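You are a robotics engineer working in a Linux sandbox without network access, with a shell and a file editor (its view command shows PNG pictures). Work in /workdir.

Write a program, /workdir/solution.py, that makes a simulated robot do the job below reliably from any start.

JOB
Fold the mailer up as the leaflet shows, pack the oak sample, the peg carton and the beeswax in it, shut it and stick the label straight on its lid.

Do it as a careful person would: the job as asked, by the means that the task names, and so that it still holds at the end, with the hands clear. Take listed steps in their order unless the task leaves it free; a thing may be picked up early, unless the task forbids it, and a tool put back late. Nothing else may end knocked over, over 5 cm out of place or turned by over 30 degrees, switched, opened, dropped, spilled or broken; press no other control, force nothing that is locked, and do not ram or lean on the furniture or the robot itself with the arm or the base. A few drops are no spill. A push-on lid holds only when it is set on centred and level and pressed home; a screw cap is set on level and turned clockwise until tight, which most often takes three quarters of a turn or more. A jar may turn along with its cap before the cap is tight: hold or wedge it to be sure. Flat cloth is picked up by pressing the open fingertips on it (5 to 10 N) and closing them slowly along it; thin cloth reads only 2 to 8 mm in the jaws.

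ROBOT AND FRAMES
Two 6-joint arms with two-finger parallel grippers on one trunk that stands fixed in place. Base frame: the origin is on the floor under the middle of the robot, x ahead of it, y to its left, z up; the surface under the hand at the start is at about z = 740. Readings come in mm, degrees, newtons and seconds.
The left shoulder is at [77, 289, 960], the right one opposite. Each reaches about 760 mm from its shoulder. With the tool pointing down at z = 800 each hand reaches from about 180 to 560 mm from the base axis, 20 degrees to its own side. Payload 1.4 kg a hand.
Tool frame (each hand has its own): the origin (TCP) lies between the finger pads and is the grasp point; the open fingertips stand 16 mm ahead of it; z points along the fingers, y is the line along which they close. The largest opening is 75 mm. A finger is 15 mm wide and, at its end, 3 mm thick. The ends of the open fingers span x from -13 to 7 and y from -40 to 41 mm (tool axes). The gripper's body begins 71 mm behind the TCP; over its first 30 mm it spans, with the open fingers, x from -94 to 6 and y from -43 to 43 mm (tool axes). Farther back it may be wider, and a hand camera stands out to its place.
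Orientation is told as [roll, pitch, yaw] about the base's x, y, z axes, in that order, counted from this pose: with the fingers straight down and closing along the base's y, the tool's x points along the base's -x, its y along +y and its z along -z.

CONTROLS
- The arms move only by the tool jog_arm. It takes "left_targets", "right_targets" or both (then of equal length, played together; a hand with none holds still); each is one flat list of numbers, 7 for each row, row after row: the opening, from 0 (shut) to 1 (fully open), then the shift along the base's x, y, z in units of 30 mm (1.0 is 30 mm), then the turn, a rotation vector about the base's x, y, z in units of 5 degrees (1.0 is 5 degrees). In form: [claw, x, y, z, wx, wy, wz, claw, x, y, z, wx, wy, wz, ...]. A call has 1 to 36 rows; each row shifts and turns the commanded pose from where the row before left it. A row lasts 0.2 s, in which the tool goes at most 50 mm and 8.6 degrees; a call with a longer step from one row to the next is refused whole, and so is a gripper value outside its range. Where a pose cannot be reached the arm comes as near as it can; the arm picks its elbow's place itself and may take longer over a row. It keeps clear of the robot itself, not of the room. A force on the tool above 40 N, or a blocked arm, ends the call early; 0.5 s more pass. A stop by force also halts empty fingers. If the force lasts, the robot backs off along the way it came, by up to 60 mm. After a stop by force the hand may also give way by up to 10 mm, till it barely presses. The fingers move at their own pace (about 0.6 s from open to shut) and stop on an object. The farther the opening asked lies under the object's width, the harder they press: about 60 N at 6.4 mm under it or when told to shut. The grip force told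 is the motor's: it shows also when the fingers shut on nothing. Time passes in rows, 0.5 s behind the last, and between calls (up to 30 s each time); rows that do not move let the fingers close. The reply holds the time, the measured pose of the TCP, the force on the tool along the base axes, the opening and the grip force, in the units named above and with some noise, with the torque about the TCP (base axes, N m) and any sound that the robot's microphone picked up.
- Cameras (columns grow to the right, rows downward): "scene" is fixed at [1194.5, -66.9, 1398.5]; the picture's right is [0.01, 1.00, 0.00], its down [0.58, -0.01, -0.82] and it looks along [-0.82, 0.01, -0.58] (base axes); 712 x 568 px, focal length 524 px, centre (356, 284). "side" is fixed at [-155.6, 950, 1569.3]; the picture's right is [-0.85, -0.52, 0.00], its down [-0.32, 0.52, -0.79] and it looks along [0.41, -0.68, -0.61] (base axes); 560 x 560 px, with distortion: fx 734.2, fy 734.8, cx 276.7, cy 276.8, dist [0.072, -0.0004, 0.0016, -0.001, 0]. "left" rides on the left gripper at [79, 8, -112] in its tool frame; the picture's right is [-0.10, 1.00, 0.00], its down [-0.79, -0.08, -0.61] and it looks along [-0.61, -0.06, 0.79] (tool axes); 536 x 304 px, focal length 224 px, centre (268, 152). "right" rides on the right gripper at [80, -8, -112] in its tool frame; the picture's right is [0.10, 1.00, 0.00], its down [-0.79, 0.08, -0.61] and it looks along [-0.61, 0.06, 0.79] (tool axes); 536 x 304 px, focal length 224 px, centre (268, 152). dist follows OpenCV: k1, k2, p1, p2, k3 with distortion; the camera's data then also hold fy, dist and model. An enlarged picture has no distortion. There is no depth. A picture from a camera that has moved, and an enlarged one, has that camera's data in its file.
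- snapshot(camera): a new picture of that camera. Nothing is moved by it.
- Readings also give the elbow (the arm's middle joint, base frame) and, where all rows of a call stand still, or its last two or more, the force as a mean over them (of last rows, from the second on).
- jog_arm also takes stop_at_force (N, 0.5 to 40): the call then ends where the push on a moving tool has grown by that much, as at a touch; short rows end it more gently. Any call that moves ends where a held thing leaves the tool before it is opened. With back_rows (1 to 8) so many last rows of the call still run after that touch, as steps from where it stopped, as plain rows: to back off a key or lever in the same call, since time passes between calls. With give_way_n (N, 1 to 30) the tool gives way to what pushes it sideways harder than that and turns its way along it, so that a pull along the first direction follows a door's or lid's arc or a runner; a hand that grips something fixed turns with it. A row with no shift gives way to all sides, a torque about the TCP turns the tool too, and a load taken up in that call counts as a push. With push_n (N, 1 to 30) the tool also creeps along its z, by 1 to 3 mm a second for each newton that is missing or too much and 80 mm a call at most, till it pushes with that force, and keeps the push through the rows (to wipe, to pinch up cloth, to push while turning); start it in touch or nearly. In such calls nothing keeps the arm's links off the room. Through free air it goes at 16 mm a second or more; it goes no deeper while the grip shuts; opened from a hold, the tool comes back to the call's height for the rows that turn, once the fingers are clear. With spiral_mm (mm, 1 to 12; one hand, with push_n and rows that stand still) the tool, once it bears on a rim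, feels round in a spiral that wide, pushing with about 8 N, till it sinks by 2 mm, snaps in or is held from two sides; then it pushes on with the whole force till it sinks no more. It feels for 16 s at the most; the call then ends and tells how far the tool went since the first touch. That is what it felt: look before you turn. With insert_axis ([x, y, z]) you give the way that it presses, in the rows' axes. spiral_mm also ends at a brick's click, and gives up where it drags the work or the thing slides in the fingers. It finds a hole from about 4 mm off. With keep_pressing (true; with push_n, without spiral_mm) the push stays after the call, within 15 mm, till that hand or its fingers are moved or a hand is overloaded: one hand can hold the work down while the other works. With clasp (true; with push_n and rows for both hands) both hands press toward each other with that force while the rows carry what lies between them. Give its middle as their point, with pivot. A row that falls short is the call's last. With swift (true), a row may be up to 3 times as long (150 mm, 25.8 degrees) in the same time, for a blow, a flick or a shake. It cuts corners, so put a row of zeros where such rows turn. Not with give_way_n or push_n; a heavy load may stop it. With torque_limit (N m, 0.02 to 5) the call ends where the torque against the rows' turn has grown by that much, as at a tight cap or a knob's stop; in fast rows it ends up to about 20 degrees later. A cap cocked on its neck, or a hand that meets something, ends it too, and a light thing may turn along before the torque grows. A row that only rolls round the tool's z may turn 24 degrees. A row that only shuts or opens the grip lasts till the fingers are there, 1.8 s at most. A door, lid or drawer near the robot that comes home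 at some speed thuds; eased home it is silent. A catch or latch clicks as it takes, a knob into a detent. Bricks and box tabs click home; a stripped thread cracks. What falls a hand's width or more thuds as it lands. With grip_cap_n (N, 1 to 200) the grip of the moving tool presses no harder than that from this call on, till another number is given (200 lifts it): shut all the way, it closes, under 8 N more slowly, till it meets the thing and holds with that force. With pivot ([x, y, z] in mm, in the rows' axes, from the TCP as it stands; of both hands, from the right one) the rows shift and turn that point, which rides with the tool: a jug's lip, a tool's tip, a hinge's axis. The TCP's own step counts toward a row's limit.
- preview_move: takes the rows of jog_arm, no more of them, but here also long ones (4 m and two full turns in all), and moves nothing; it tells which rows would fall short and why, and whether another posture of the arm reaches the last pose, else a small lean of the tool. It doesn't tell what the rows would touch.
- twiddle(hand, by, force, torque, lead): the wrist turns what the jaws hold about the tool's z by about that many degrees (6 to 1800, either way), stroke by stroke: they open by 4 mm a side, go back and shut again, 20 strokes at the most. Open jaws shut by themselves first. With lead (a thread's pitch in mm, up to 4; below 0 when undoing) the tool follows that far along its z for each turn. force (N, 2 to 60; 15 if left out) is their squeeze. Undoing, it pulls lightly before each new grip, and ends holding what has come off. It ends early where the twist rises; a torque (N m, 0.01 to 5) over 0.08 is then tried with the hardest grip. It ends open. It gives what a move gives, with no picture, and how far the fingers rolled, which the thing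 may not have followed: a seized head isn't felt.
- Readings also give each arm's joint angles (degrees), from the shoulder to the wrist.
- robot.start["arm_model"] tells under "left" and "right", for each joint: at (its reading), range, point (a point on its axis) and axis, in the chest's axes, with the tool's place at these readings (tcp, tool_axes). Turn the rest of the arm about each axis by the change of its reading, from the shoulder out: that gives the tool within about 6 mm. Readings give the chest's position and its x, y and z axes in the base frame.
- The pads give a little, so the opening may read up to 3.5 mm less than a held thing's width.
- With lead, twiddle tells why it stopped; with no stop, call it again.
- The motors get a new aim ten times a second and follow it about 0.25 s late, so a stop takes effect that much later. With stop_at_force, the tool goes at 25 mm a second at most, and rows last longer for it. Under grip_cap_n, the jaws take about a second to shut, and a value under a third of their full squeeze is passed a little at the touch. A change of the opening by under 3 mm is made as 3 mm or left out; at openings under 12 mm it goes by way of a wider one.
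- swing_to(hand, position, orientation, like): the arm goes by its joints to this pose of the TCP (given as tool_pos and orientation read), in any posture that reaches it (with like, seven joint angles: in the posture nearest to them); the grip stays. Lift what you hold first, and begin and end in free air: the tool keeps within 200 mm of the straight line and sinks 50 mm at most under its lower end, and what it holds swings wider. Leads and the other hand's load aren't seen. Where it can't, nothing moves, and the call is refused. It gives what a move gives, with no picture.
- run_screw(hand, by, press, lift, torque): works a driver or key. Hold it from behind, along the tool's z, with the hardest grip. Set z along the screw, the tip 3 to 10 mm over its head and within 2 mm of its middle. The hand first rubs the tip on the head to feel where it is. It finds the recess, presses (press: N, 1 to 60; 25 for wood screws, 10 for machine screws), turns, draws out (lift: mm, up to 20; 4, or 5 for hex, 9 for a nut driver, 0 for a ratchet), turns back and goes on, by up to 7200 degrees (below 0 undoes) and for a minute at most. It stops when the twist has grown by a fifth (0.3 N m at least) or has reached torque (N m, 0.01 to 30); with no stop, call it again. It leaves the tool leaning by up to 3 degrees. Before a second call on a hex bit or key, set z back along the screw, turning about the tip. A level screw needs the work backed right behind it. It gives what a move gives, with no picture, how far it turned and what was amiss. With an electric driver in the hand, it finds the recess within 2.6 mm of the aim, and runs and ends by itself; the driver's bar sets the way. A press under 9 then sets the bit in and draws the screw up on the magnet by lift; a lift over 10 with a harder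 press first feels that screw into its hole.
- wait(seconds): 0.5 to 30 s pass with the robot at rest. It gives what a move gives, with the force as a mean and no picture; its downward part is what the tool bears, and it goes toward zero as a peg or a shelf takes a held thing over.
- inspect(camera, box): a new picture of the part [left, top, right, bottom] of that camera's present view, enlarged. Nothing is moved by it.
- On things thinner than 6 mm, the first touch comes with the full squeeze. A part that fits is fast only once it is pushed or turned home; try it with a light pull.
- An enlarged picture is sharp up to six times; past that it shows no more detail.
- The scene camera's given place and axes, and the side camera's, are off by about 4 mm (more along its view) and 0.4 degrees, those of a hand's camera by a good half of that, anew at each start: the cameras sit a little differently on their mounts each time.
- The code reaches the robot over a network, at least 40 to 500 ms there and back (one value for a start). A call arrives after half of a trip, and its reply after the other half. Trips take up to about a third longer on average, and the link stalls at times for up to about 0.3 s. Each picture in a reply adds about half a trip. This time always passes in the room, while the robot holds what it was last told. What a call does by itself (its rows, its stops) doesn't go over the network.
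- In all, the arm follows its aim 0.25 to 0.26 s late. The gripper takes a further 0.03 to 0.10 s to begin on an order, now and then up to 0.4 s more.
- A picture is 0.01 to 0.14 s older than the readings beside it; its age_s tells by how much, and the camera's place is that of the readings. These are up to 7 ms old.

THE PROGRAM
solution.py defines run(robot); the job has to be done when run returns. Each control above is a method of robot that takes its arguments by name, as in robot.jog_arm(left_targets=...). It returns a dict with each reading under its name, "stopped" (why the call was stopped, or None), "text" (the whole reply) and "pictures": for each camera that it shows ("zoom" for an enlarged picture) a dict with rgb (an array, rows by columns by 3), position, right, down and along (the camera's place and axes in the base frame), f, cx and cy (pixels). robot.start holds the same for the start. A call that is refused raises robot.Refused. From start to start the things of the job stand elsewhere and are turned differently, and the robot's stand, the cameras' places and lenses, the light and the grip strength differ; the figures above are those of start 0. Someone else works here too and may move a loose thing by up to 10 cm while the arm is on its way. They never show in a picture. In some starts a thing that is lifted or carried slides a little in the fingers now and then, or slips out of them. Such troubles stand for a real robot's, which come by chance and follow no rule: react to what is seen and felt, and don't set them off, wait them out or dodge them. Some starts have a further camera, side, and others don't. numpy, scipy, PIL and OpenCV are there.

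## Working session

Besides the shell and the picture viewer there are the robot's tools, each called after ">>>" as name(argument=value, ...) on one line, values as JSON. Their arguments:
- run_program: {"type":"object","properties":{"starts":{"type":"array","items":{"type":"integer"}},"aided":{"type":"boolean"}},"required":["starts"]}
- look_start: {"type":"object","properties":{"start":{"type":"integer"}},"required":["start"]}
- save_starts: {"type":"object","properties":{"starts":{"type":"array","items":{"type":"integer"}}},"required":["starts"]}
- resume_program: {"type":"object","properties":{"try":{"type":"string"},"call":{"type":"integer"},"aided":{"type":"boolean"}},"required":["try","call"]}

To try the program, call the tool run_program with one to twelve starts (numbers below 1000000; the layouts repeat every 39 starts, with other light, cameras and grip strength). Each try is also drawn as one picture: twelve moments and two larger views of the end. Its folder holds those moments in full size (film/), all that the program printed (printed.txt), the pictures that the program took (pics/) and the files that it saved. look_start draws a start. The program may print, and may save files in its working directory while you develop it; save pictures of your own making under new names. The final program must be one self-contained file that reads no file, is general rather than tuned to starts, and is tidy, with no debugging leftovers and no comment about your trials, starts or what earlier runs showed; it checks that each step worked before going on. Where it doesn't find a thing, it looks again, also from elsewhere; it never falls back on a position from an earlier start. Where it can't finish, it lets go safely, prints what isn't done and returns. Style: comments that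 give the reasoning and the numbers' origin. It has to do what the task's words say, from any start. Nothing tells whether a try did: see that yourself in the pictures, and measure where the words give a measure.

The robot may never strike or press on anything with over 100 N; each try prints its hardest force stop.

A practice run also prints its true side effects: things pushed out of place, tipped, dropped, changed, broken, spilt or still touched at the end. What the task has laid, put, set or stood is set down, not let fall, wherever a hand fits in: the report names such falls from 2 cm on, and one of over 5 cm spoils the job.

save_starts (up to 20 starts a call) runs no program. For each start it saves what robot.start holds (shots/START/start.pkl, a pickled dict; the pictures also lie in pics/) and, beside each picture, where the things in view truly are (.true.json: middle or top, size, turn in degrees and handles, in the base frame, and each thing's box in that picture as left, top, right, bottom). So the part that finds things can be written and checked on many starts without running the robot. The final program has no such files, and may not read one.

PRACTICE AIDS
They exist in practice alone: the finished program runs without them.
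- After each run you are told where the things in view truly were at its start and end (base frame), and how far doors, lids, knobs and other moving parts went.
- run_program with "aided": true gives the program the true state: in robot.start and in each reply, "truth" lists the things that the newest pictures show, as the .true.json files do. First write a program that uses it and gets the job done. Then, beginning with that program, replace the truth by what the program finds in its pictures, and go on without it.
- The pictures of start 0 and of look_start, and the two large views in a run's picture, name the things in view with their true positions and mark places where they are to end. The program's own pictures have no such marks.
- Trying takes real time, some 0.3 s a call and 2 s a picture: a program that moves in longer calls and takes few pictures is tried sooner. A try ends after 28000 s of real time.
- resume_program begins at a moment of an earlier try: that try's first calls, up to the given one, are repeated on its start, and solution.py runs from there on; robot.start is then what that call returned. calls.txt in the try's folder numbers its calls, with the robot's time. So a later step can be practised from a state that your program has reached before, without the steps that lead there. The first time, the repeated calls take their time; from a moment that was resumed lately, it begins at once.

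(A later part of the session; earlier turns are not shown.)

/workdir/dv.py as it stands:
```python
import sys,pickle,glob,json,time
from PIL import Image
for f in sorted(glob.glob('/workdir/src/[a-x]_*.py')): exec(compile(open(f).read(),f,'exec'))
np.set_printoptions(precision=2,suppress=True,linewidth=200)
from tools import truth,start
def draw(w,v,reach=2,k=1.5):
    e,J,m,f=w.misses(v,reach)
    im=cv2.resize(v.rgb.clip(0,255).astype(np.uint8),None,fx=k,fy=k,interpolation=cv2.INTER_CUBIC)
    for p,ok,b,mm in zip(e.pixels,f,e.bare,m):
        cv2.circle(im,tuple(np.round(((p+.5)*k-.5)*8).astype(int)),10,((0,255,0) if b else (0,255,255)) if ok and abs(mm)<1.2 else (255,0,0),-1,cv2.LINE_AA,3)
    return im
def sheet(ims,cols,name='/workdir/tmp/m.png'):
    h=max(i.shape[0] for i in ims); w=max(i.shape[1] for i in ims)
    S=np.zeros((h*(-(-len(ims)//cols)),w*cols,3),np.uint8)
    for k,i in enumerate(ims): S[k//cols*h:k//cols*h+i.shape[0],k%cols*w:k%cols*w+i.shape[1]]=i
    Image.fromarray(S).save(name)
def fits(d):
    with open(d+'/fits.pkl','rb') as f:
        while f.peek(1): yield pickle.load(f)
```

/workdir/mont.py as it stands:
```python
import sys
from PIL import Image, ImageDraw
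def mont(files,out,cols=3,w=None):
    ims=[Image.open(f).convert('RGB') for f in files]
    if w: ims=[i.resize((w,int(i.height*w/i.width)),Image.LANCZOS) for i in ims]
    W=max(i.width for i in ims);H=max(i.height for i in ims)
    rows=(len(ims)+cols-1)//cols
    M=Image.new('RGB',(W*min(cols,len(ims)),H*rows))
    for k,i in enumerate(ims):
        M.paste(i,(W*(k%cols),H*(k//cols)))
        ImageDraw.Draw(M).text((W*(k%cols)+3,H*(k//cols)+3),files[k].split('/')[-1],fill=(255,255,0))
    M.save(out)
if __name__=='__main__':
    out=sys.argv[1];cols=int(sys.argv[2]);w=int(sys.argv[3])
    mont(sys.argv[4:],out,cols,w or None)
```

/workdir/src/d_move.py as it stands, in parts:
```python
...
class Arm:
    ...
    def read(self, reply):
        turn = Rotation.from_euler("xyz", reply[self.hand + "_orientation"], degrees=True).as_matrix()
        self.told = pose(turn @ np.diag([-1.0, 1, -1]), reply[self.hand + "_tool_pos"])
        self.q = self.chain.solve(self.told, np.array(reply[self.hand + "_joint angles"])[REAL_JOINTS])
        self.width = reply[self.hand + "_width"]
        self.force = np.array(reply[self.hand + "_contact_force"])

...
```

```bash
cd /workdir; cat L.sh; grep "^lies" runs/070_start1{18,20,21,25,26}/log.txt | cut -c1-250; ./L.sh 070 118 283 460 210 | awk '!(/look/ && p==$2) {print} {p=$2}'
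```

```text
#!/bin/bash
# L.sh RUN START FROM TO [width]: log lines between two calls
awk -v a=$3 -v b=$4 '{n=($1=="look"||$1=="seen")?$2:$1; if (n ~ /^[0-9]+$/) c=n+0; if (c>=a && c<=b) print}' /workdir/runs/$1_start$2/log.txt | sed -E 's/ +/ /g; s/\[ /[/g; s/\.0([],])/\1/g; s/ (lfe|rfe|lbe|rbe)=(9[0-5]|8[89])//g' | grep -v "^ [0-9]* \[(.stops so far" | cut -c1-${5:-210}
runs/070_start118/log.txt:lies {'ears': array([390.9,  57.6, -96.9]), 'box': array([390.9,  57.6, -96.9]), 'lid': array([390.1,   4.9, -90.1])} 0.0035917482212133246
runs/070_start120/log.txt:lies {'ears': array([ 320.6,   28.3, -109.9]), 'box': array([370.2, -93.4, -82.4]), 'lid': array([390. ,   4.7, -90.1])} 7.629449256339724
runs/070_start121/log.txt:lies {'ears': array([373.5, -60.4, -90.7]), 'box': array([373.5, -60.4, -90.7]), 'lid': array([390. ,   4.7, -90.1])} 0.006932763015679011
runs/070_start125/log.txt:lies {'ears': array([392.9,  54.6, -96.9]), 'box': array([392.9,  54.6, -96.9]), 'lid': array([390. ,   4.7, -90.1])} 0.003347736066747477
runs/070_start126/log.txt:lies {'ears': array([394.2,  37.3, -99.5]), 'box': array([394.2,  37.3, -99.5]), 'lid': array([390.1,   4.9, -90.1])} 0.00268613484554504
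285 t=482 pinched: r [87 109 44] err[-2 3 -1] w2.0 g57 F[3 -3 0] M=387,64,742,-96,0 row=19 low=19
286 t=485 back 32: r [88 -9 0] err[-1 3 0] w2.0 g57 F[-3 4 3] M=387,64,741,-97,0 row=19 bw=32 low=19
 look 288 235/416 [386.3 67.1 -96.8] fr=50 ba=32 ro=20 lo=20 | M=387,64,741,-97,0 row=19 bw=32 low=19
290 t=493 pinched: l [-89 77 64] err[0 2 1] w2.0 g56 F[-1 -4 1] M=388,63,741,-97,0 row=19 low=19 bw=32
296 t=505 back 63: l [-90 18 -1] err[-1 0 -1] w2.0 g58 F[1 5 4] M=388,63,742,-97,0 low=19 bw=62 row=19
 look 298 185/309 [385.6 67.9 -96.7] fr=50 ba=62 ro=20 lo=20 | M=388,63,742,-97,0 low=19 bw=62 row=19
300 t=512 bent: r [67 180 65] err[-1 2 2] w0.0 g42 F[-1 1 3] l [-88 20 0] err[-1 1 0] w2.0 g57 F[0 3 5] M=389,61,741,-95,0 low=19 li=-64 bw=62
 look 304 220/372 [387.1 65.6 -95.3] fr=50 ba=64 li=-35 ro=20 lo=20 | M=389,61,741,-95,0 low=19 bw=62 row=19
306 t=525 pinched: r [90 40 61] err[1 -1 -2] w2.1 g57 F[-3 3 3] M=389,61,741,-95,0 low=19 row=19 bw=62
312 t=537 back 94: r [91 28 -3] err[2 -1 -3] w2.1 g57 F[-3 4 6] M=389,61,742,-96,0 row=19 bw=92 fw=49
 look 314 159/287 [386.9 64.4 -95.6] fr=50 ba=93 li=-35 ro=20 lo=20 | M=389,61,742,-96,0 row=19 bw=92 fw=49
317 t=544 landed: l [-86 36 65] err[1 -1 -2] w67.9 g0 F[-1 0 17] M=389,61,741,-96,0 row=19 low=19 bw=92
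321 t=552 alone: l [-86 36 65] err[1 -1 -2] w67.8 g0 F[-1 -1 18] M=389,61,741,-96,0 low=19 bw=92 li=-33
 look 323 227/353 [386.9 66.1 -95.6] fr=49 ba=93 li=-33 ro=20 lo=20 | M=389,61,741,-96,0 low=19 bw=92 li=-33
329 t=564 pinched: r [87 -56 67] err[-1 1 2] w3.4 g4 F[-1 1 0] M=389,61,741,-96,0 low=19 row=19 fw=49
330 t=566 front: r [90 -5 43] err[2 7 -1] w2.9 g3 F[6 -7 2] M=389,61,741,-96,0 row=19 low=19 fw=89
331 t=568 up: r [91 -8 27] err[3 4 -12] w3.1 g4 F[0 3 8] M=389,61,741,-96,0 row=19 low=19 fw=84
332 t=570 both: l [-80 9 66] err[7 6 -1] w67.8 g0 F[0 5 18] M=386,60,741,-97,0 rfe=87 row=19 lfe=97 low=19
336 t=578 alone: l [-79 10 66] err[7 7 0] w67.8 g0 F[-2 3 19] M=386,60,741,-97,0 lfe=98 low=19 bw=85 fw=91
337 t=579 closed: l [-79 9 66] err[7 6 -1] w62.6 g0 F[-1 2 19] M=386,60,741,-97,0 lfe=98 low=19 bw=88 fw=92
338 t=580 spread: l [-79 12 67] err[8 9 0] w70.4 g0 F[-1 4 19] M=386,60,741,-97,0 lbe=96 lfe=99 low=19 bw=82 fw=91
 look 340 204/371 [383.5 65.1 -96.9] fr=92 ba=84 li=-33 ro=20 lo=20 | M=386,60,741,-97,0 lbe=96 lfe=99 low=19 bw=82 fw=91
341 t=583 spread: l [-78 12 66] err[9 9 0] w70.1 g0 F[-3 1 18] M=386,60,741,-97,0 lbe=105 lfe=102 low=19 bw=82 fw=92
 look 343 187/366 [382.8 65.8 -96.6] fr=92 ba=85 li=-34 ro=20 lo=20 | M=386,60,741,-97,0 lbe=105 lfe=102 low=19 bw=82 fw=92
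344 t=585 spread: l [-77 11 66] err[10 8 -1] w70.1 g0 F[-1 8 18] M=386,60,741,-97,0 lbe=106 lfe=103 low=19 bw=83 fw=91
 look 346 192/361 [382. 65.9 -96.5] fr=92 ba=85 li=-33 ro=20 lo=20 | M=386,60,741,-97,0 lbe=106 lfe=103 low=19 bw=83 fw=91
347 t=588 spread: l [-76 10 66] err[11 7 0] w70.1 g0 F[-1 11 17] M=386,60,741,-97,0 lbe=108 lfe=105 low=19 bw=83 fw=90
 look 349 189/380 [381.6 66. -96.5] fr=91 ba=85 li=-34 ro=20 lo=20 | M=386,60,742,-97,0 lbe=108 lfe=105 low=19 bw=82 fw=90
352 t=598 upright: r [91 -10 131] err[-4 2 1] w74.9 g0 F[5 -4 0] M=373,88,742,-89,0 lfe=138 riw=7 rwt=8 low=18 fw=33 row=73
TROUBLE raise the walls and roll the right side the fingertips have slipped off the wall
 look 359 32/570 [379.7 87.4 -89.4] fr=51 ba=23 li=-35 ro=59 lo=20 | M=361,161,760,-99,19 lfe=72 low=18 fw=46 bw=42
 look 363 66/1334 [364.8 82.4 -93.5] fr=58 ba=18 li=-31 ro=42 rt=43 ri=43 lo=20 | M=361,161,760,-99,19 lfe=72 low=18 fw=46 bw=42
366 t=630 pinched: l [-90 83 59] err[-1 -1 -1] w2.0 g57 F[1 -1 2] M=360,161,760,-99,19 low=18 bw=42 lfe=72 li=-29 fw=46
369 t=636 dragged: l [9 131 59] err[-5 -5 -3] w2.0 g57 F[-2 -5 1] M=394,56,761,-98,20 low=18 bw=42 lfe=73 li=-29 fw=46
 look 376 72/545 [394.7 78.1 -99.6] fr=75 ba=24 li=-31 ro=41 lo=20 | M=399,70,762,-98,21 lfe=73 low=18 row=34
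382 t=660 pinched: l [-94 85 63] err[-6 1 3] w2.0 g57 F[-2 1 1] M=401,81,762,-100,20 low=17 bw=40 row=36 lfe=73
383 t=664 back 63: l [-95 16 0] err[-7 -2 0] w2.0 g57 F[-1 0 8] M=397,82,742,-100,0 low=17 lfe=73 bw=58 row=36
 look 385 85/305 [388.4 77.5 -97.3] fr=74 ba=62 li=-31 ro=41 lo=20 | M=397,82,742,-101,0 low=17 lfe=73 bw=58 row=36
389 t=674 pinched: r [85 44 65] err[-3 0 2] w2.1 g56 F[-2 2 0] M=397,82,742,-100,0 rbe=87 row=36 low=17 lfe=73 bw=58
395 t=686 back 94: r [86 29 -1] err[-3 0 -1] w2.0 g57 F[-3 1 6] M=397,81,743,-100,1 rbe=87 row=34 bw=91 low=17
 look 397 107/381 [393. 85.6 -100.6] fr=74 ba=91 li=-31 ro=38 rt=2 ri=2 lo=20 | M=397,81,743,-100,1 rbe=87 row=34 bw=91 low=17
402 t=695 landed: l [-86 34 65] err[1 -2 -2] w67.5 g0 F[-1 -5 18] M=396,81,741,-100,0 rbe=87 row=32 lfe=73 low=17
406 t=702 alone: l [-86 33 64] err[1 -3 -2] w67.3 g0 F[-1 -2 17] M=396,81,741,-100,0 lfe=73 low=17 bw=92 row=31
 look 408 124/243 [394.9 85.1 -100.1] fr=47 ba=94 li=-30 ro=38 rt=3 ri=2 lo=20 | M=396,81,741,-100,0 lfe=73 low=17 bw=92 row=31
413 t=714 pinched: r [89 -59 65] err[1 0 0] w2.1 g56 F[2 -1 3] M=396,81,741,-100,0 lfe=73 low=17 row=31 fw=46
414 t=716 front: r [90 -9 44] err[2 3 0] w2.9 g7 F[6 -8 4] M=397,81,741,-100,0 row=31 lfe=72 low=9 fw=90
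415 t=718 up: r [91 -11 43] err[3 1 4] w2.8 g7 F[-2 3 16] M=397,81,741,-100,0 row=31 lfe=72 low=6 fw=91
416 t=720 both: l [-85 -1 65] err[1 -4 -2] w67.3 g0 F[-3 1 20] M=397,81,741,-100,0 row=31 lfe=72 low=6 fw=91
420 t=727 alone: l [-85 -1 65] err[2 -4 -2] w67.5 g0 F[-3 0 21] M=397,81,741,-100,0 lfe=72 low=14 bw=92 row=31
421 t=729 closed: l [-85 0 64] err[2 -3 -2] w63.4 g0 F[-3 0 20] M=396,81,741,-100,0 lfe=72 low=14 bw=92 row=31
422 t=730 spread: l [-85 -2 65] err[2 -5 -2] w70.1 g0 F[-2 -1 20] M=396,81,741,-100,0 lfe=72 low=14 bw=92 row=31
 look 424 132/237 [395.1 85.1 -100.6] fr=53 ba=93 li=-29 ro=38 rt=3 ri=3 lo=20 | M=396,81,741,-100,0 lfe=72 low=14 bw=92 row=31
428 t=741 pinched: r [91 -51 65] err[2 2 0] w2.2 g57 F[3 -1 0] M=396,80,741,-100,0 lfe=72 row=31 low=14 fw=53
429 t=743 front: r [91 -9 45] err[3 3 0] w2.9 g4 F[8 -10 6] M=396,80,741,-100,0 row=31 lfe=72 low=5 fw=91
430 t=745 up: r [92 -11 42] err[4 1 4] w2.9 g5 F[0 2 14] M=396,80,741,-100,0 row=31 lfe=72 low=3 fw=92
431 t=747 both: l [-83 -2 65] err[2 -5 -2] w67.1 g0 F[-2 1 20] M=396,80,741,-100,0 row=31 lfe=72 low=3 fw=92
435 t=754 alone: l [-83 -2 65] err[2 -5 -2] w67.1 g0 F[-3 0 21] M=396,80,741,-100,0 lfe=72 low=11 bw=92 row=31
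436 t=756 closed: l [-83 0 65] err[2 -4 -2] w62.9 g0 F[-2 1 20] M=395,80,741,-100,0 lfe=72 low=11 bw=92 row=31
437 t=757 spread: l [-82 -4 65] err[2 -7 -2] w70.6 g0 F[-3 1 22] M=395,80,741,-100,0 lfe=72 low=11 bw=92 row=31
 look 439 130/243 [394.3 84.8 -100.6] fr=53 ba=93 li=-29 ro=38 rt=3 ri=3 lo=20 | M=395,80,741,-100,0 lfe=72 low=11 bw=92 row=31
444 t=770 pinched: r [92 -54 63] err[3 -2 -1] w2.1 g57 F[1 0 0] M=395,80,742,-100,0 lfe=72 low=11 row=31 fw=53
445 t=772 front: r [91 -13 45] err[3 -1 0] w2.8 g7 F[7 -8 4] M=395,80,741,-100,0 row=31 lfe=72 low=3 fw=92
446 t=773 up: r [93 -13 38] err[4 -1 0] w2.8 g6 F[1 1 14] M=395,80,741,-100,0 row=31 lfe=72 low=2 fw=92
447 t=775 both: l [-86 -3 65] err[2 -6 -2] w67.3 g0 F[-2 6 21] M=395,80,741,-100,0 row=31 lfe=72 low=2 fw=92
451 t=783 alone: l [-86 -3 65] err[2 -6 -2] w67.5 g0 F[-3 4 21] M=395,80,741,-100,0 lfe=72 lbe=96 fw=92 bw=91 row=31
452 t=784 closed: l [-86 -5 65] err[2 -8 -2] w62.4 g0 F[-2 4 20] M=395,80,741,-100,0 lfe=72 lbe=96 fw=92 bw=90 row=31
453 t=785 spread: l [-86 -5 66] err[2 -8 -1] w70.1 g0 F[-3 2 22] M=395,80,741,-100,0 lfe=72 lbe=96 low=8 fw=89 row=31
 look 455 165/290 [392.7 85.9 -99.8] fr=90 ba=76 li=-30 ro=38 rt=3 ri=3 lo=20 | M=395,80,741,-100,0 lfe=72 lbe=97 low=8 fw=89 row=31
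TROUBLE raise the walls and roll the right side the front wall did not stay up
```

```bash
cd /workdir; ./L.sh 070 125 324 470 210 | awk '!(/look/ && p==$2) {print} {p=$2}'; cat t67.py
```

```text
329 t=472 pinched: r [87 109 50] err[-1 3 6] w2.0 g59 F[-1 0 -1] M=397,67,744,-95,1 row=18 low=18
330 t=475 back 32: r [91 -11 0] err[2 1 0] w2.0 g59 F[-3 4 2] M=397,65,741,-96,0 row=17 bw=32 low=18
 look 332 268/444 [393.9 65.6 -96. ] fr=50 ba=32 rfe=97 ro=19 lo=19 | M=397,65,741,-96,0 row=17 bw=32 low=18
337 t=485 pinched: l [-88 78 61] err[0 1 -1] w2.0 g59 F[-1 0 0] M=396,65,742,-96,0 row=17 low=18 bw=32
343 t=496 back 63: l [-89 19 -1] err[0 1 -1] w2.0 g59 F[1 4 4] M=397,65,742,-96,0 low=18 bw=63
 look 345 190/310 [393.4 64.6 -95.5] fr=50 ba=63 rfe=97 ro=19 lo=19 | M=397,65,742,-96,0 low=18 bw=63
347 t=503 bent: r [67 182 65] err[-1 4 1] w0.0 g41 F[0 0 5] l [-89 21 -1] err[0 2 -1] w2.0 g59 F[1 5 4] M=399,63,741,-94,0 low=18 li=-64 bw=63
 look 351 230/390 [394.9 61.7 -93.8] fr=50 ba=63 li=-33 rfe=97 ro=19 lo=19 | M=398,63,741,-94,0 low=18 bw=63 row=17
356 t=517 pinched: r [88 41 62] err[0 -1 -1] w2.0 g59 F[-3 3 0] M=398,62,742,-94,0 low=18 row=17 bw=63
362 t=529 back 94: r [89 28 -2] err[0 -1 -2] w2.0 g59 F[-2 5 8] M=398,62,743,-94,1 row=17 bw=92 low=18
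 look 364 147/305 [392.5 58.4 -94.4] fr=49 ba=92 li=-33 rfe=96 ro=19 lo=19 | M=398,62,743,-94,1 row=17 bw=92 low=18
368 t=535 landed: l [-85 38 67] err[1 1 1] w67.7 g0 F[-2 -2 19] M=396,61,741,-95,0 row=17 low=18
372 t=542 alone: l [-85 38 67] err[1 1 1] w67.7 g0 F[-1 -2 18] M=396,61,741,-95,0 low=18 bw=92 li=-32
 look 374 264/395 [392.6 60.7 -95. ] fr=47 ba=91 li=-29 rfe=96 ro=19 lo=19 | M=396,61,741,-95,0 low=18 bw=92 li=-32
378 t=551 pinched: r [88 -58 69] err[-1 2 4] w2.0 g59 F[5 -2 0] M=396,61,742,-95,0 low=18 row=17 fw=48
379 t=553 front: r [88 -4 47] err[0 8 2] w2.7 g8 F[6 -9 5] M=397,60,741,-94,0 row=17 low=18 fw=92
380 t=555 up: r [89 -10 30] err[1 2 -8] w3.1 g6 F[-1 2 8] M=397,60,741,-94,0 row=17 low=18
381 t=557 both: l [-83 4 68] err[4 1 1] w67.7 g0 F[-2 -1 20] M=397,60,741,-94,0 row=17 low=18
385 t=564 alone: l [-81 5 67] err[5 2 1] w67.7 g0 F[-3 -4 18] M=397,60,742,-94,0 low=18 bw=92 li=-32
386 t=565 closed: l [-81 7 67] err[5 4 0] w62.6 g0 F[-1 -1 19] M=397,60,742,-94,0 low=18 bw=92 li=-32
387 t=566 spread: l [-81 5 68] err[5 2 1] w70.4 g0 F[-2 -5 20] M=397,60,742,-94,0 low=18 bw=91 li=-31
 look 389 267/389 [393.8 59.2 -94.5] fr=52 ba=90 li=-30 rfe=96 ro=19 lo=19 | M=397,60,742,-94,0 low=18 bw=91 li=-31
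392 t=575 pinched: r [88 -55 60] err[0 -1 -5] w3.1 g2 F[3 -2 0] M=398,60,741,-94,0 low=18 row=17 fw=49
393 t=577 front: r [92 -5 42] err[4 7 -3] w3.1 g4 F[5 -7 2] M=402,57,741,-92,0 rfe=87 row=17 low=18 fw=89
394 t=578 up: r [93 -12 27] err[4 1 -12] w3.1 g5 F[0 2 9] M=402,57,741,-92,0 row=17 low=18 fw=85
395 t=580 both: l [-73 7 70] err[12 4 4] w67.0 g0 F[0 3 20] M=402,57,741,-92,0 rfe=87 row=17 lfe=106 low=18 fw=87
 397 ['stopped in row 2 (left hand): the force on the tool passed its limit at 40 N (the readings are from after the stop); the commanded pose is now the measured one', ('stops so far', '1, the hardest at 40 N'
401 t=588 alone: l [-70 8 58] err[14 5 -9] w67.0 g0 F[0 1 19] M=387,62,741,-89,0 lfe=106 low=18 bw=41 fw=92 row=16
402 t=589 closed: l [-71 8 57] err[14 5 -10] w62.6 g0 F[1 2 18] M=387,62,741,-89,0 lfe=106 low=18 bw=41 fw=92 row=16
403 t=590 spread: l [-78 -21 52] err[7 -24 -15] w70.7 g0 F[0 1 18] M=365,74,741,-79,0 lfe=106 low=18 bw=41 fw=92 row=16
 look 405 17/386 [391.6 60.7 -94.6] fr=39 ba=68 li=-27 rfe=96 ro=19 lo=19 | M=365,74,741,-79,0 lfe=106 low=18 bw=41 fw=92 row=16
TROUBLE raise the walls and roll the right side the back wall has slipped
 look 413 210/458 [361.1 73.6 -79.1] fr=53 ba=62 li=-57 rfe=96 ro=17 lo=19 | M=364,74,742,-79,0 low=18 row=16
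416 t=611 pinched: l [-88 42 62] err[0 0 -1] w2.0 g59 F[0 0 4] M=364,73,742,-79,0 low=18 bw=41 fw=54 li=-29
417 t=613 dragged: l [-48 96 62] err[-1 0 -1] w2.0 g59 F[-2 -3 1] M=397,57,742,-97,0 low=18 bw=42 fw=53 li=-29
 look 424 236/540 [395.5 56.3 -96.8] fr=53 ba=63 li=-58 rfe=96 ro=17 lo=19 | M=398,56,741,-97,0 low=18 row=15
426 t=629 pinched: l [-88 43 63] err[1 1 0] w2.0 g59 F[0 -1 2] M=398,55,742,-97,0 low=18 bw=42 row=15
427 t=630 back 63: l [-87 18 0] err[1 0 0] w2.0 g59 F[1 7 11] M=398,55,742,-97,0 low=18 bw=42 row=15
 look 429 170/348 [395.4 53.6 -96.5] fr=53 ba=63 li=-57 rfe=96 ro=17 lo=19 | M=398,55,742,-97,0 low=18 bw=42 row=15
433 t=640 pinched: r [88 42 64] err[-1 0 1] w2.0 g59 F[3 -4 0] M=399,55,742,-96,0 low=18 row=15 bw=42
439 t=651 back 94: r [89 28 -2] err[0 -1 -2] w2.0 g59 F[-3 3 7] M=399,55,742,-97,0 row=15 bw=73 fw=53
 look 441 178/350 [395.5 55.3 -97. ] fr=53 ba=94 li=-57 rfe=96 ro=17 lo=19 | M=399,55,742,-97,0 row=15 bw=73 fw=53
445 t=658 landed: l [-85 37 71] err[1 1 4] w67.3 g0 F[-1 -1 19] M=399,55,742,-97,0 row=15 low=17 bw=73
449 t=665 alone: l [-86 12 59] err[0 -24 -8] w68.0 g1 F[-1 -2 16] M=399,55,742,-97,0 low=17 fw=48 row=15
 look 451 208/346 [396.8 54.4 -96.9] fr=49 ba=94 li=-42 ro=17 lo=19 | M=399,55,742,-97,0 low=17 fw=48 row=15
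454 t=673 pinched: r [89 -57 63] err[1 0 -3] w3.1 g8 F[1 1 1] M=403,53,742,-98,0 low=17 row=15 fw=35
455 t=675 front: r [84 -2 60] err[-5 10 15] w3.7 g6 F[2 -4 8] M=440,63,742,-90,0 lfe=102 rfe=87 low=17 row=15 fw=40
 456 ['stopped in row 3 (left hand): the held thing left the tool; the commanded pose is now the measured one', ('stops so far', '1, the hardest at 40 N'), ('stopped in row 3 (left hand)', 'the held thing left 
457 t=678 up: r [93 -19 22] err[4 -7 -16] w3.7 g3 F[-6 5 1] M=441,50,742,-94,0 rfe=87 lfe=97 row=16 low=17 fw=34
458 t=680 both: l [-88 -33 19] err[-1 -36 -48] w67.0 g0 F[0 4 -1] M=441,37,742,-98,0 lfe=102 row=16 low=17 fw=30
463 t=687 alone: l [-89 -33 19] err[-3 -36 -48] w67.0 g0 F[0 4 0] M=445,39,741,-94,0 lfe=102 low=17 fw=42 row=14
464 t=688 closed: l [-89 -32 19] err[-2 -35 -48] w62.9 g0 F[0 4 -1] M=445,38,741,-94,0 lfe=102 low=17 fw=43 row=14
465 t=690 spread: l [-89 -33 19] err[-3 -36 -48] w71.1 g0 F[0 -2 0] M=445,38,742,-94,0 lfe=101 low=17 fw=43 row=14
 look 467 28/383 [397.9 54. -97.4] fr=98 ba=60 li=-49 ro=17 lo=19 | M=445,38,742,-94,0 lfe=101 low=17 fw=43 row=14
TROUBLE raise the walls and roll the right side the mailer has been moved
import glob,re,sys,pickle
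import numpy as np
def fits(d):
    out=[]
    with open(d+'/fits.pkl','rb') as f:
        while True:
            try: out.append(pickle.load(f))
            except EOFError: return out
from dv import *
for d in sorted(glob.glob('runs/06[1267]_*')):
    L=open(d+'/log.txt').read().split('\n')
    try: F=fits(d)
    except Exception as e: continue
    pos={}
    for i,l in enumerate(L):
        m=re.match(r'(\d+) t=\d+ (both|closed|spread): l \[\s*(-?\d+)\s+(-?\d+)\s+(-?\d+)\] err\[\s*(-?\d+)\s+(-?\d+)\s+(-?\d+)\] w([\d.]+)',l)
        if m: pos[m[2]]=(int(m[1]),int(m[6]),int(m[7]),float(m[9]))
        m=re.search(r' level: r.* rwt=(\d+)',l)
        if m and 'spread' in pos:
            f=[f for f in F if f['n']>pos['spread'][0]][0]
            t=f['old']; fw=t['mailer front wall']['now']; bw=t['mailer back wall']['now']
            ci=3+np.array([CREASES.index('front'),CREASES.index('back')])
            print(d[5:].replace('_start','/').ljust(8),'both',pos['both'][1:3],'closed',pos['closed'][1:],'spread',pos['spread'][1:],'fw %.1f bw %.1f'%(fw,bw),'est',f['x'][ci].round(1),'rwt',m[1])
            break
```

```bash
cd /workdir; cat > t73.py <<'EOF'
import glob,re,sys
for d in sorted(glob.glob('runs/06[679]_*')+glob.glob('runs/07*_*')):
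    L=open(d+'/log.txt').read().split('\n'); out=[]; M=''
    for i,l in enumerate(L):
        m=re.match(r'(\d+) t=\d+ (landed|front|up|both|alone|closed|spread): [lr] \[(.*?)\] err\[(.*?)\] w([\d.]+) g(\d+) F\[(.*?)\](.*)',l)
        if m:
            e=','.join(m[4].split()); st=' '.join(x for x in m[8].split() if re.match(r'(fw|bw)=|l[fb]e=(9[5-9]|1\d\d|8[0-5])',x)) if m[2] in('up','spread') else ''
            if m[2]=='landed': M=m[8].split()[0][2:].replace(',741','').replace(',742','')[:-2]
            if m[2] in('landed','up','both','spread'): out.append(f"{m[2][0]}[{e}]"+(f"g{m[6]}" if m[2]=='up' else '')+(' '+st if st else ''))
        if out and (' level: r' in l or 'TROUBLE' in l):
            print(d[5:].replace('_start','/').ljust(8),M,' '.join(out)[:170],'OK' if 'level' in l else 'XXXXXX'); break
EOF
python3 t73.py
```

```text
066/16   393,-81,-86 l[-2,-5,-3] u[0,0,-9]g4 fw=86 b[-3,0,-2] s[-5,1,-2] lbe=84 bw=81 fw=88 OK
066/20   390,-5,-87 l[-1,-2,-2] u[3,4,-4]g4 fw=92 b[-5,-2,-3] s[-7,-4,-2] fw=89 bw=90 OK
066/22   381,-9,-86 l[-1,0,0] u[3,9,0]g5 fw=91 b[-3,0,-2] s[-3,1,0] fw=90 bw=87 OK
066/23   393,48,-100 l[-1,-2,-2] u[2,3,2]g5 fw=92 b[0,-3,-2] s[0,-5,0] fw=89 bw=87 OK
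066/24   371,-25,-81 l[-3,-2,-3] u[3,2,-1]g6 fw=92 b[-4,-1,-4] s[-4,-1,-2] bw=87 fw=90 OK
066/25   378,-23,-86 l[-3,-3,-2] u[2,1,2]g7 fw=92 b[-3,-3,-1] s[-3,-5,0] fw=89 bw=88 OK
066/26   369,51,-93 l[-1,-4,-2] u[2,3,5]g21 fw=92 b[-2,-4,-3] s[-3,-3,-2] bw=89 fw=89 OK
066/28   385,-24,-88 l[-1,-4,-1] u[2,4,-4]g7 fw=92 b[0,-5,-2] s[-1,-4,-1] fw=89 bw=89 OK
066/29   352,-77,-90 l[-2,1,0] u[4,5,4]g4 fw=92 b[-3,0,0] s[-3,2,1] bw=88 fw=90 OK
066/30   375,88,-91 l[0,-1,-1] u[1,1,-2]g5 fw=91 b[0,-1,0] s[0,-1,1] fw=90 bw=87 OK
066/31   369,60,-88 l[1,1,1] u[2,1,2]g7 fw=92 b[1,1,1] s[0,2,2] fw=91 bw=87 OK
066/33   385,75,-101 l[-1,-1,-3] u[5,5,-4]g4 fw=91 b[0,-3,-3] s[-3,-1,-3] bw=89 fw=89 OK
067/105  368,42,-115 l[0,1,0] u[2,2,1]g22 fw=92 b[1,-5,0] s[0,-4,1] fw=85 bw=90 OK
067/110  387,68,-95 l[-1,1,0] u[3,-2,-7]g5 fw=89 b[0,0,1] s[0,5,1] bw=88 fw=91 OK
067/112  387,-4,-91 l[-3,-2,-2] u[2,5,3]g6 fw=91 b[-3,-2,-3] s[-3,-2,-2] fw=90 bw=88 OK
067/113  407,-7,-88 l[-1,-4,-2] u[4,5,2]g6 fw=92 b[1,-3,-3] s[1,-1,-1] bw=89 fw=89 OK
067/114  383,-1,-84 l[-2,-1,-1] u[1,1,0]g6 fw=92 b[-2,-1,-2] s[-3,-2,0] fw=89 bw=87 OK
067/115  387,16,-96 l[0,0,1] u[3,3,0]g4 fw=92 b[2,-1,1] s[1,1,1] bw=87 fw=90 OK
067/116  407,-20,-89 l[-4,-1,-3] u[0,4,-7]g4 fw=87 b[-3,-3,-2] s[-4,-2,-1] fw=86 bw=87 OK
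067/83   370,102,-101 l[0,2,0] u[4,0,5]g23 fw=88 b[1,3,0] s[0,4,1] bw=88 fw=91 OK
067/86   394,59,-96 l[-1,1,0] u[3,1,0]g5 fw=92 b[2,-1,0] s[0,0,2] fw=90 bw=89 OK
067/90   362,-102,-93 l[-2,-3,-3] u[2,4,-3]g4 fw=78 b[-4,0,-1] s[-6,3,-1] lbe=85 lfe=83 bw=82 OK
067/95   387,1,-85 l[-1,-1,0] u[3,6,1]g5 fw=92 b[0,1,-1] s[0,3,0] bw=88 fw=91 OK
067/96   368,-66,-90 l[-2,-1,-1] u[2,4,-1]g5 fw=92 b[-2,-1,0] s[-2,0,0] bw=89 fw=90 OK
069/55   383,-47,-93 l[1,-4,-3] u[1,-1,-1]g7 fw=92 b[3,-1,-1] s[3,-3,0] fw=89 bw=87 OK
069/69   380,91,-93 l[0,-1,-1] u[2,1,-1]g3 fw=87 b[3,-3,0] s[4,3,1] bw=88 fw=90 OK
069/79   394,57,-97 l[0,-2,-1] u[2,4,-2]g7 fw=92 b[4,-1,0] s[5,-1,0] fw=89 bw=88 OK
069/80   391,-25,-85 l[-1,-3,0] u[2,0,-4]g8 fw=92 b[-1,-2,0] s[0,-3,2] fw=88 bw=86 OK
069/82   367,-74,-89 l[2,-1,1] u[2,1,0]g6 fw=91 b[1,-1,2] s[2,0,3] lbe=95 fw=90 bw=88 OK
069/88   376,-76,-83 l[1,0,0] u[0,-5,5]g22 fw=92 b[1,2,1] s[1,0,3] fw=89 bw=86 s[2,-3,2] lbe=95 fw=88 bw=88 OK
069/89   364,21,-107 l[0,1,-1] u[3,1,2]g5 fw=91 b[1,-1,0] s[1,0,2] fw=90 bw=86 OK
069/92   400,49,-95 l[0,0,0] u[3,0,-2]g6 fw=92 b[3,-1,1] s[3,-2,3] fw=89 bw=87 s[1,-5,2] lbe=95 fw=88 bw=88 OK
069/93   372,-55,-86 l[-2,-3,-1] u[1,0,3]g16 fw=92 b[0,-3,-1] s[-1,-6,0] fw=88 bw=88 OK
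069/95   384,2,-85 l[2,1,0] u[2,4,-3]g6 b[3,1,0] s[3,2,1] bw=90 u[3,3,-1]g6 fw=92 b[4,2,1] s[4,1,0] bw=92 u[3,2,-2]g6 lbe=95 fw=92 b[4,2,1] s[4,4,2] lbe=99 bw=87 fw=91 s[4,2,2] lbe=100 bw=8 OK
069/97   385,-33,-88 l[1,0,2] u[1,-2,-7]g6 fw=92 b[1,1,2] s[1,-1,3] fw=90 bw=88 OK
070/117  344,-128,-88 l[0,-1,-1] u[3,4,-2]g6 fw=92 b[1,-2,0] s[0,-2,1] fw=89 bw=88 OK
070/118  389,61,-96 l[1,-1,-2] u[3,4,-12]g4 fw=84 b[7,6,-1] s[8,9,0] lbe=96 lfe=99 bw=82 fw=91 s[9,9,0] lbe=105 lfe=102 bw=82 fw=92 s[10,8,-1] lbe=106 lfe=103 bw=83 fw=91 s[11,7,0] lbe=108 l XXXXXX
070/119  385,-2,-84 l[1,0,0] u[1,1,-1]g8 fw=92 b[0,0,0] s[0,-2,1] fw=89 bw=87 OK
070/122  360,87,-104 l[1,0,1] u[2,3,1]g5 fw=91 b[3,-6,0] s[4,-4,1] fw=89 bw=89 s[3,-2,1] fw=90 bw=88 s[2,-3,1] fw=90 bw=88 s[3,-1,1] fw=90 bw=88 OK
070/123  365,-66,-96 l[-1,-3,-2] u[3,1,-7]g5 fw=92 b[3,-2,0] s[3,-5,1] fw=89 bw=89 OK
070/124  394,58,-98 l[-1,-4,-2] u[2,3,-1]g6 fw=92 b[2,-3,-1] s[1,-3,0] fw=88 bw=89 OK
070/125  396,61,-95 l[1,1,1] u[1,2,-8]g6 b[4,1,1] s[5,2,1] bw=91 u[4,1,-12]g5 lbe=95 fw=85 b[12,4,4] s[7,-24,-15] lfe=106 bw=41 fw=92 XXXXXX
070/126  402,40,-96 l[0,-1,-1] u[3,2,-2]g6 fw=92 b[4,-1,0] s[4,0,1] fw=90 bw=88 OK
070/127  372,-24,-89 l[2,0,0] u[0,2,3]g22 fw=92 b[4,3,2] s[5,4,3] bw=87 fw=90 OK
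070/128  363,21,-104 l[0,-1,-1] u[1,3,-5]g6 fw=92 b[2,-3,-1] s[2,-3,1] fw=89 bw=88 OK
```

```bash
cd /workdir; ./L.sh 070 121 150 330 230 | awk '!(/look/ && p==$2) {print} {p=$2}'; sed -n '240,250p;286,292p' runs/070_start121/calls.txt
```

```text
 look 150 243/293 [370.4 -59.8 -95.6] | M=373,-59,742,-95,0
== fold the right front ear done at call 154 t=190
 look 159 6/161 [370.5 -59.9 -95.6] | M=373,-60,741,-95,0
165 t=205 edge: l [-140 89 11] err[4 1 11] w32.4 g1 F[-2 5 4] M=373,-60,741,-95,0
167 t=207 top: l [-136 89 15] err[3 1 -9] w32.4 g1 F[0 11 -2] M=373,-60,741,-95,0 lbe=4
 look 170 85/166 [378.8 -38.6 -100.8] lbe=4 | M=373,-60,741,-95,0
176 t=216 edge: l [-140 96 11] err[3 8 11] w32.6 g2 F[-5 3 2] M=374,-61,741,-96,0
178 t=221 top: l [-45 87 9] err[1 -2 1] w32.2 g0 F[-3 -1 10] M=374,-61,741,-96,0
 look 181 0/184 [378.8 -38.6 -100.8] | M=374,-61,741,-96,0
 look 183 0/189 [367.6 -27.4 -100.7] | M=374,-61,741,-96,0
TROUBLE fold the left back ear the mailer has been moved
 look 191 268/718 [376.9 -61.5 -95. ] | M=378,-63,741,-95,0
 look 197 12/147 [377.6 -62. -95.2] | M=378,-63,741,-95,0
203 t=254 edge: l [-134 87 11] err[10 -1 11] w31.7 g1 F[-2 7 4] M=378,-63,741,-95,0
205 t=256 top: l [-126 93 17] err[13 5 -7] w31.7 g0 F[0 7 -3] M=378,-63,741,-95,0
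 look 208 45/160 [383.8 -33.3 -99.8] | M=378,-63,741,-95,0
214 t=264 edge: l [-133 101 11] err[10 13 11] w31.9 g2 F[-4 -3 3] M=378,-63,741,-95,0
216 t=266 top: l [-113 96 27] err[25 8 2] w31.4 g0 F[1 7 -1] M=378,-63,741,-95,0
 look 219 38/148 [383.6 -33.4 -100.1] lbe=26 | M=378,-63,741,-95,0
225 t=275 edge: l [-137 85 11] err[4 -3 7] w32.2 g1 F[-7 -4 7] M=378,-63,741,-95,0
227 t=280 top: l [-116 108 10] err[-69 20 2] w32.6 g4 F[-16 -4 16] M=383,-73,741,-101,0
 look 230 16/198 [382.5 -38.9 -100.4] lbe=37 | M=383,-73,741,-101,0 lbe=14
 look 232 13/161 [371.4 -38.7 -106. ] | M=383,-73,741,-101,0 lbe=14
238 t=292 edge: l [-127 99 11] err[11 11 -1] w31.9 g2 F[-5 -8 4] M=384,-73,741,-102,0 lbe=20
240 t=298 top: l [-46 107 14] err[0 19 6] w31.4 g0 F[-2 3 7] M=384,-73,741,-102,0 lbe=172
 look 243 1/247 [396.9 -52.6 -107.1] | M=384,-73,741,-102,0
 244 ['stopped in row 16 (left hand): the arm was blocked; the commanded pose is now the measured one', ('stops so far', 1), ('stopped in row 16 (left hand)', 'the arm was blocked; the commanded pose is now the measured one')]
TROUBLE fold the left back ear stopped in row 16 (left hand): the arm was blocked; the commanded pose is now the measured one
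 245 ['stopped in row 4 (left hand): the arm was blocked; the commanded pose is now the measured one', ('stops so far', 2), ('stopped in row 4 (left hand)', 'the arm was blocked; the commanded pose is now the measured one')]
 look 253 204/720 [394. -64.3 -101.8] lbe=40 | M=390,-75,742,-100,0
259 t=327 pinched: r [89 104 44] err[1 -2 0] w1.9 g53 F[3 -6 1] M=393,-66,742,-101,0
261 t=330 dragged: r [67 101 44] err[3 1 0] w1.9 g53 F[1 2 2] M=376,-63,742,-91,0
 look 268 263/727 [374.3 -62.7 -90.6] lbe=40 | M=376,-63,742,-90,0
 look 273 11/164 [374.4 -62.6 -90.5] lbe=59 | M=376,-63,741,-90,0
279 t=353 edge: l [-79 98 53] err[23 10 9] w31.7 g0 F[-2 -4 0] M=376,-63,741,-90,0
281 t=357 top: l [-42 100 12] err[4 12 5] w31.4 g0 F[-6 -12 7] M=376,-63,741,-90,0 lbe=172
 look 284 41/239 [379.5 -32.2 -96.2] | M=376,-63,741,-90,0 lbe=96
== fold the left back ear done at call 288 t=368
 290 ['stopped in row 5 (right hand): the force on the tool passed its limit at 50 N (the readings are from after the stop); the commanded pose is now the measured one', ('stops so far', '3, the hardest at 50 N'), ('stopped in row
 look 294 49/176 [375.5 -39.5 -95.1] lfe=34 | M=376,-62,742,-90,0 rfe=82
300 t=384 edge: l [-111 -78 28] err[21 10 7] w31.7 g0 F[-2 0 1] M=376,-62,742,-90,0 rfe=82
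302 t=388 top: l [-47 -87 7] err[-1 1 0] w31.7 g0 F[-2 -2 5] M=376,-62,742,-90,0 rfe=82
 look 305 88/230 [373.9 -39.8 -94.8] lfe=26 | M=376,-62,742,-90,0 rfe=82
 look 307 42/157 [375.4 -40. -95. ] lfe=34 | M=376,-62,742,-90,0 rfe=82
311 t=397 edge: l [-122 -82 14] err[16 6 4] w31.7 g0 F[-1 -3 1] M=376,-62,742,-90,0 rfe=82
313 t=402 top: l [-49 -88 7] err[-2 0 0] w31.7 g0 F[-3 -2 6] M=376,-62,742,-90,0 rfe=82
 look 316 115/251 [375.6 -47.8 -94.9] lfe=13 | M=376,-62,742,-90,0 rfe=82
 look 318 61/151 [376.1 -47.9 -95.1] lfe=23 | M=376,-62,742,-90,0 rfe=82
323 t=411 edge: l [-120 -82 15] err[18 6 3] w31.7 g0 F[-2 -2 1] M=376,-62,742,-90,0 rfe=82
325 t=416 top: l [-49 -88 7] err[-3 0 0] w31.7 g0 F[-5 -4 7] M=376,-62,742,-90,0 rfe=82
 look 328 106/231 [375.3 -47.7 -94.9] lfe=13 | M=376,-62,742,-90,0 rfe=82
 look 330 62/150 [375.8 -48. -95.1] lfe=23 | M=376,-62,742,-90,0 rfe=82
240 297.8 s jog_arm
241 299.5 s jog_arm
242 300.9 s jog_arm
243 300.9 s snapshot
244 305.6 s jog_arm
245 307.5 s jog_arm
246 308.9 s jog_arm
247 310.2 s jog_arm
248 311.6 s jog_arm
249 312.4 s swing_to
250 313.9 s jog_arm
286 365.2 s jog_arm
287 367.1 s jog_arm
288 368.2 s wait
289 370.2 s jog_arm
290 371.6 s jog_arm
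291 372.8 s jog_arm
292 376.0 s jog_arm
```

```bash
cd /workdir; ./L.sh 070 126 560 670 260 | awk '!(/look/ && p==$2) {print} {p=$2}' | sed -E 's/ (ro|rt|ri|lo|lt|rwt|lwt|row|low|riw|liw)=[0-9]+//g; s/ li=90//'
```

```text
564 t=900 120: l [-66 43 133] err[-1 -3 -7] w43.2 g1 F[-3 5 0] M=404,39,741,-95,0 llw=118 rlw=93 li=-2
565 t=902 170: l [-52 59 132] err[-7 0 -7] w13.3 g1 F[-2 -6 0] M=404,39,741,-95,0 llw=164 li=-4 rlw=93
566 t=904 flat: l [-52 61 132] err[-7 -2 -6] w6.8 g52 F[-2 1 1] M=404,39,742,-95,0 llw=172 li=-3 rlw=93
567 t=906 let: l [-99 50 139] err[-1 3 0] w50.0 g0 F[0 -2 0] M=404,39,741,-95,0 llw=94 rlw=93 li=-4 fw=90
 look 571 291/753 [403.9 33.4 -94.5] fr=90 ba=88 li=-2 rw=95 lfe=96 lw=93 | M=404,39,741,-95,0 rlw=93 fw=90 bw=90 li=-4 llw=94
== fold the left wing done at call 572 t=910
576 t=917 pinched: l [-38 70 225] err[0 -2 -1] w2.2 g52 F[-3 -4 0] M=406,38,742,-95,0 tf=20 llw=94 li=-7 rlw=93 fw=90
577 t=921 creased: l [-36 111 194] err[2 9 28] w2.2 g52 F[0 0 4] M=469,32,749,-95,8 tf=84 llw=94 rlw=93 bw=89
578 t=923 back: l [-39 69 215] err[-1 3 2] w2.2 g52 F[0 0 0] M=462,34,742,-95,0 tf=32 llw=94 li=10 rlw=93 fw=90
 look 583 47/814 [404.4 33.9 -94.7] fr=90 ba=88 li=-41 tu=55 rw=95 lfe=96 lw=93 | M=462,34,741,-95,0 fw=90 llw=94
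TROUBLE crease the tuck flap the mailer has been moved
 look 591 128/373 [461.1 30.3 -95.5] fr=90 ba=88 li=8 tu=55 rw=95 lfe=96 lw=94 | M=462,34,741,-95,0 rlw=93 llw=94
== crease the tuck flap done at call 592 t=944
598 t=956 pinched: l [-83 1 64] err[6 20 19] w9.0 g29 F[2 3 10] M=472,27,765,-94,23 llw=85 fw=89 bw=87 li=20
601 t=961 dragged: l [-55 -60 55] err[10 52 25] w9.0 g27 F[3 2 11] M=424,3,760,-89,16 llw=84 fw=89 bw=87 li=20
 look 608 124/375 [387. 6.1 -89.3] fr=90 ba=88 li=8 tu=55 rw=95 lfe=96 lw=94 | M=388,9,741,-89,0 rlw=93 llw=84
 look 611 119/362 [387. 6. -89.4] fr=90 ba=88 li=8 tu=55 rw=95 lfe=96 lw=94 | M=388,9,741,-89,0 rlw=93 llw=84
615 t=982 steady: r [93 -22 69] err[0 -4 -4] w0.0 g38 F[5 0 21] M=388,9,741,-89,0 rlw=93 fw=89 llw=84 li=4
620 t=993 lid 42: l [-21 -49 133] err[-2 -19 -6] w50.8 g2 F[-1 -8 2] M=388,9,741,-89,0 rlw=93 li=56 llw=88 fw=89
623 t=998 folded: l [-32 -11 123] err[-22 -9 -16] w39.6 g1 F[-6 -5 2] M=407,8,741,-101,0 rlw=93 li=66 llw=89 fw=89
626 t=1001 folded: l [-26 -17 116] err[-16 2 -9] w39.2 g1 F[1 1 0] M=407,8,741,-101,0 rlw=93 li=73 fw=89 llw=89
629 t=1006 folded: l [-24 -26 98] err[-12 8 0] w39.2 g0 F[-1 -1 4] M=407,8,741,-101,0 rlw=93 li=82 fw=89 llw=89
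630 t=1009 opened: l [-40 -39 89] err[-15 -23 -16] w74.9 g0 F[-3 -4 1] M=407,8,741,-101,0 rlw=93 fw=89 li=79 llw=89
631 t=1011 down: l [-47 -56 48] err[-22 -32 -24] w74.9 g0 F[0 1 4] M=407,8,741,-101,0 rlw=93 fw=91 li=86 llw=89
632 t=1012 home: l [-73 -86 26] err[-48 -62 -46] w74.9 g0 F[1 0 3] M=407,8,741,-101,0 rlw=93 fw=91 li=79 bw=91
633 t=1015 off: l [-52 -46 87] err[-27 -22 -17] w74.9 g0 F[-2 -3 -2] M=407,8,741,-101,0 rlw=93 fw=91 li=44 llw=89
 look 636 52/544 [392.5 6.6 -88.6] fr=90 ba=88 li=43 tu=90 rw=95 lfe=96 lw=94 | M=411,8,741,-103,0 rlw=93 li=41 fw=91 tf=47 bw=90
NOT DONE shut the lid
 look 644 136/349 [408.6 7.7 -104.3] fr=90 ba=88 li=44 tu=125 rw=95 lfe=96 lw=94 | M=410,10,741,-104,0 llw=89 rlw=93
650 t=1042 pinched: l [-90 -15 45] err[-1 4 0] w0.0 g31 F[1 -2 1] M=457,-30,741,-117,0 llw=89 fw=91 tf=45 li=58 bw=90
TROUBLE shut the lid the card is not in the jaws
 look 657 2/324 [423.5 -4.5 -108.3] fr=90 ba=88 li=32 tu=98 rw=95 lfe=96 lw=94 | M=456,-43,741,-112,0 rlw=93 tf=46 li=52
 look 661 360/822 [455.3 -45.8 -112.4] fr=90 ba=88 li=55 tu=35 rw=95 lfe=96 lw=94 | M=456,-43,741,-112,0 rlw=93 tf=46 li=52 llw=89 fw=91
667 t=1069 pinched: l [-88 -19 40] err[1 0 -5] w0.0 g22 F[-1 -2 1] M=472,-85,741,-117,0 llw=89 fw=91 tf=46 li=52 rlw=93
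TROUBLE shut the lid the card is not in the jaws
```

```bash
cd /workdir; ./L.sh 070 121 0 150 200 | awk '!(/look/ && p==$2) {print} {p=$2}' | grep -v "edge:\|top:" | head -40; cat P.sh; ./P.sh 070 121 159 170; P=runs/070_start121/pics; python3 mont.py tmp/m2.png 2 536 $P/000_left.png $P/000_right.png
```

```text
blank 0.8537436
 seen 26 beeswax 0.34 294+230j -2 err 2.3 8.0 0.0 z=748 tilt=0
 seen 39 beeswax 0.59 284+235j -2 err -7.9 13.1 0.0 z=748 tilt=0
 seen 39 peg carton 0.51 468+301j 90 err 5.0 -4.7 -5.9 z=748 tilt=0
 seen 39 oak sample 0.36 505+189j 173 err 1.5 12.7 -6.2 z=748 tilt=0
 seen 39 label 0.76 315-480j 105 err -3.3 1.1 -0.4 z=815 tilt=0
lies {'ears': array([373.5, -60.4, -90.7]), 'box': array([373.5, -60.4, -90.7]), 'lid': array([390. , 4.7, -90.1])} 0.006932763015679011
== look round done at call 40 t=42
 seen 44 oak sample 0.67 508+192j -2 err 3.7 16.3 -1.4 z=748 tilt=0
 seen 47 oak sample 0.63 509+189j -3 err 5.0 12.6 -1.6 z=748 tilt=0
52 t=59 gripped: l [-271 143 10] err[-1 3 3] w52.3 g15 F[0 2 6] M=412,-100,741,-81,0 
56 t=66 set: l [-371 22 10] err[-1 -2 4] w51.8 g13 F[-1 -2 10] M=412,-100,741,-81,0 
== make room done at call 60 t=71
stroke right 740.0 512-294j -> [388.1 -86.2 -90.7]
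 look 68 450/618 [392.8 -89.8 -90.3] | M=395,-90,742,-90,0 
stroke right 740.0 526-230j -> [368.3 -59.6 -93.5]
 look 76 519/664 [370.5 -58.5 -95.6] | M=372,-59,742,-95,0 
 look 82 165/170 [370.7 -58.8 -95.5] | M=372,-59,741,-95,0 
 look 91 165/170 [370.6 -59.2 -95.5] | M=372,-59,741,-95,0 
 look 99 160/165 [370.8 -59.4 -95.5] | M=372,-59,741,-95,0 
 look 110 161/166 [371. -59.6 -95.6] rbe=11 | M=372,-59,741,-95,0 rbe=11
 look 119 199/221 [371. -60.4 -95.6] | M=373,-59,741,-95,0
== fold the right back ear done at call 123 t=149
 look 128 136/167 [370.4 -59.7 -95.7] | M=373,-59,742,-95,0 
 look 139 128/174 [370.3 -59.9 -95.6] rfe=4 | M=373,-59,742,-95,0 rfe=3
 look 150 243/293 [370.4 -59.8 -95.6] | M=373,-59,742,-95,0
== fold the right front ear done at call 154 t=190
#!/bin/bash
# P.sh RUN START CALL... : montage of the pictures taken at those calls -> tmp/m.png
python3 - "$@" <<'F'
import sys,glob,re
from mont import mont
d=f'/workdir/runs/{sys.argv[1]}_start{sys.argv[2]}'
L=[l.split() for l in open(d+'/calls.txt') if l[0].isdigit()]
shots=[int(l[0]) for l in L if l[3] in('snapshot','inspect')]
fs=[f for f in sorted(glob.glob(d+'/pics/*.png'),key=lambda f:int(f.split('/')[-1].split('_')[0])) if not f.split('/')[-1].startswith('000')]
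assert len(fs)==len(shots),(len(fs),len(shots))
sel=[fs[shots.index(int(n))] for n in sys.argv[3:]]
mont(sel,'/workdir/tmp/m.png',2 if len(sel)<5 else 3,536 if len(sel)<5 else 450)
F
```

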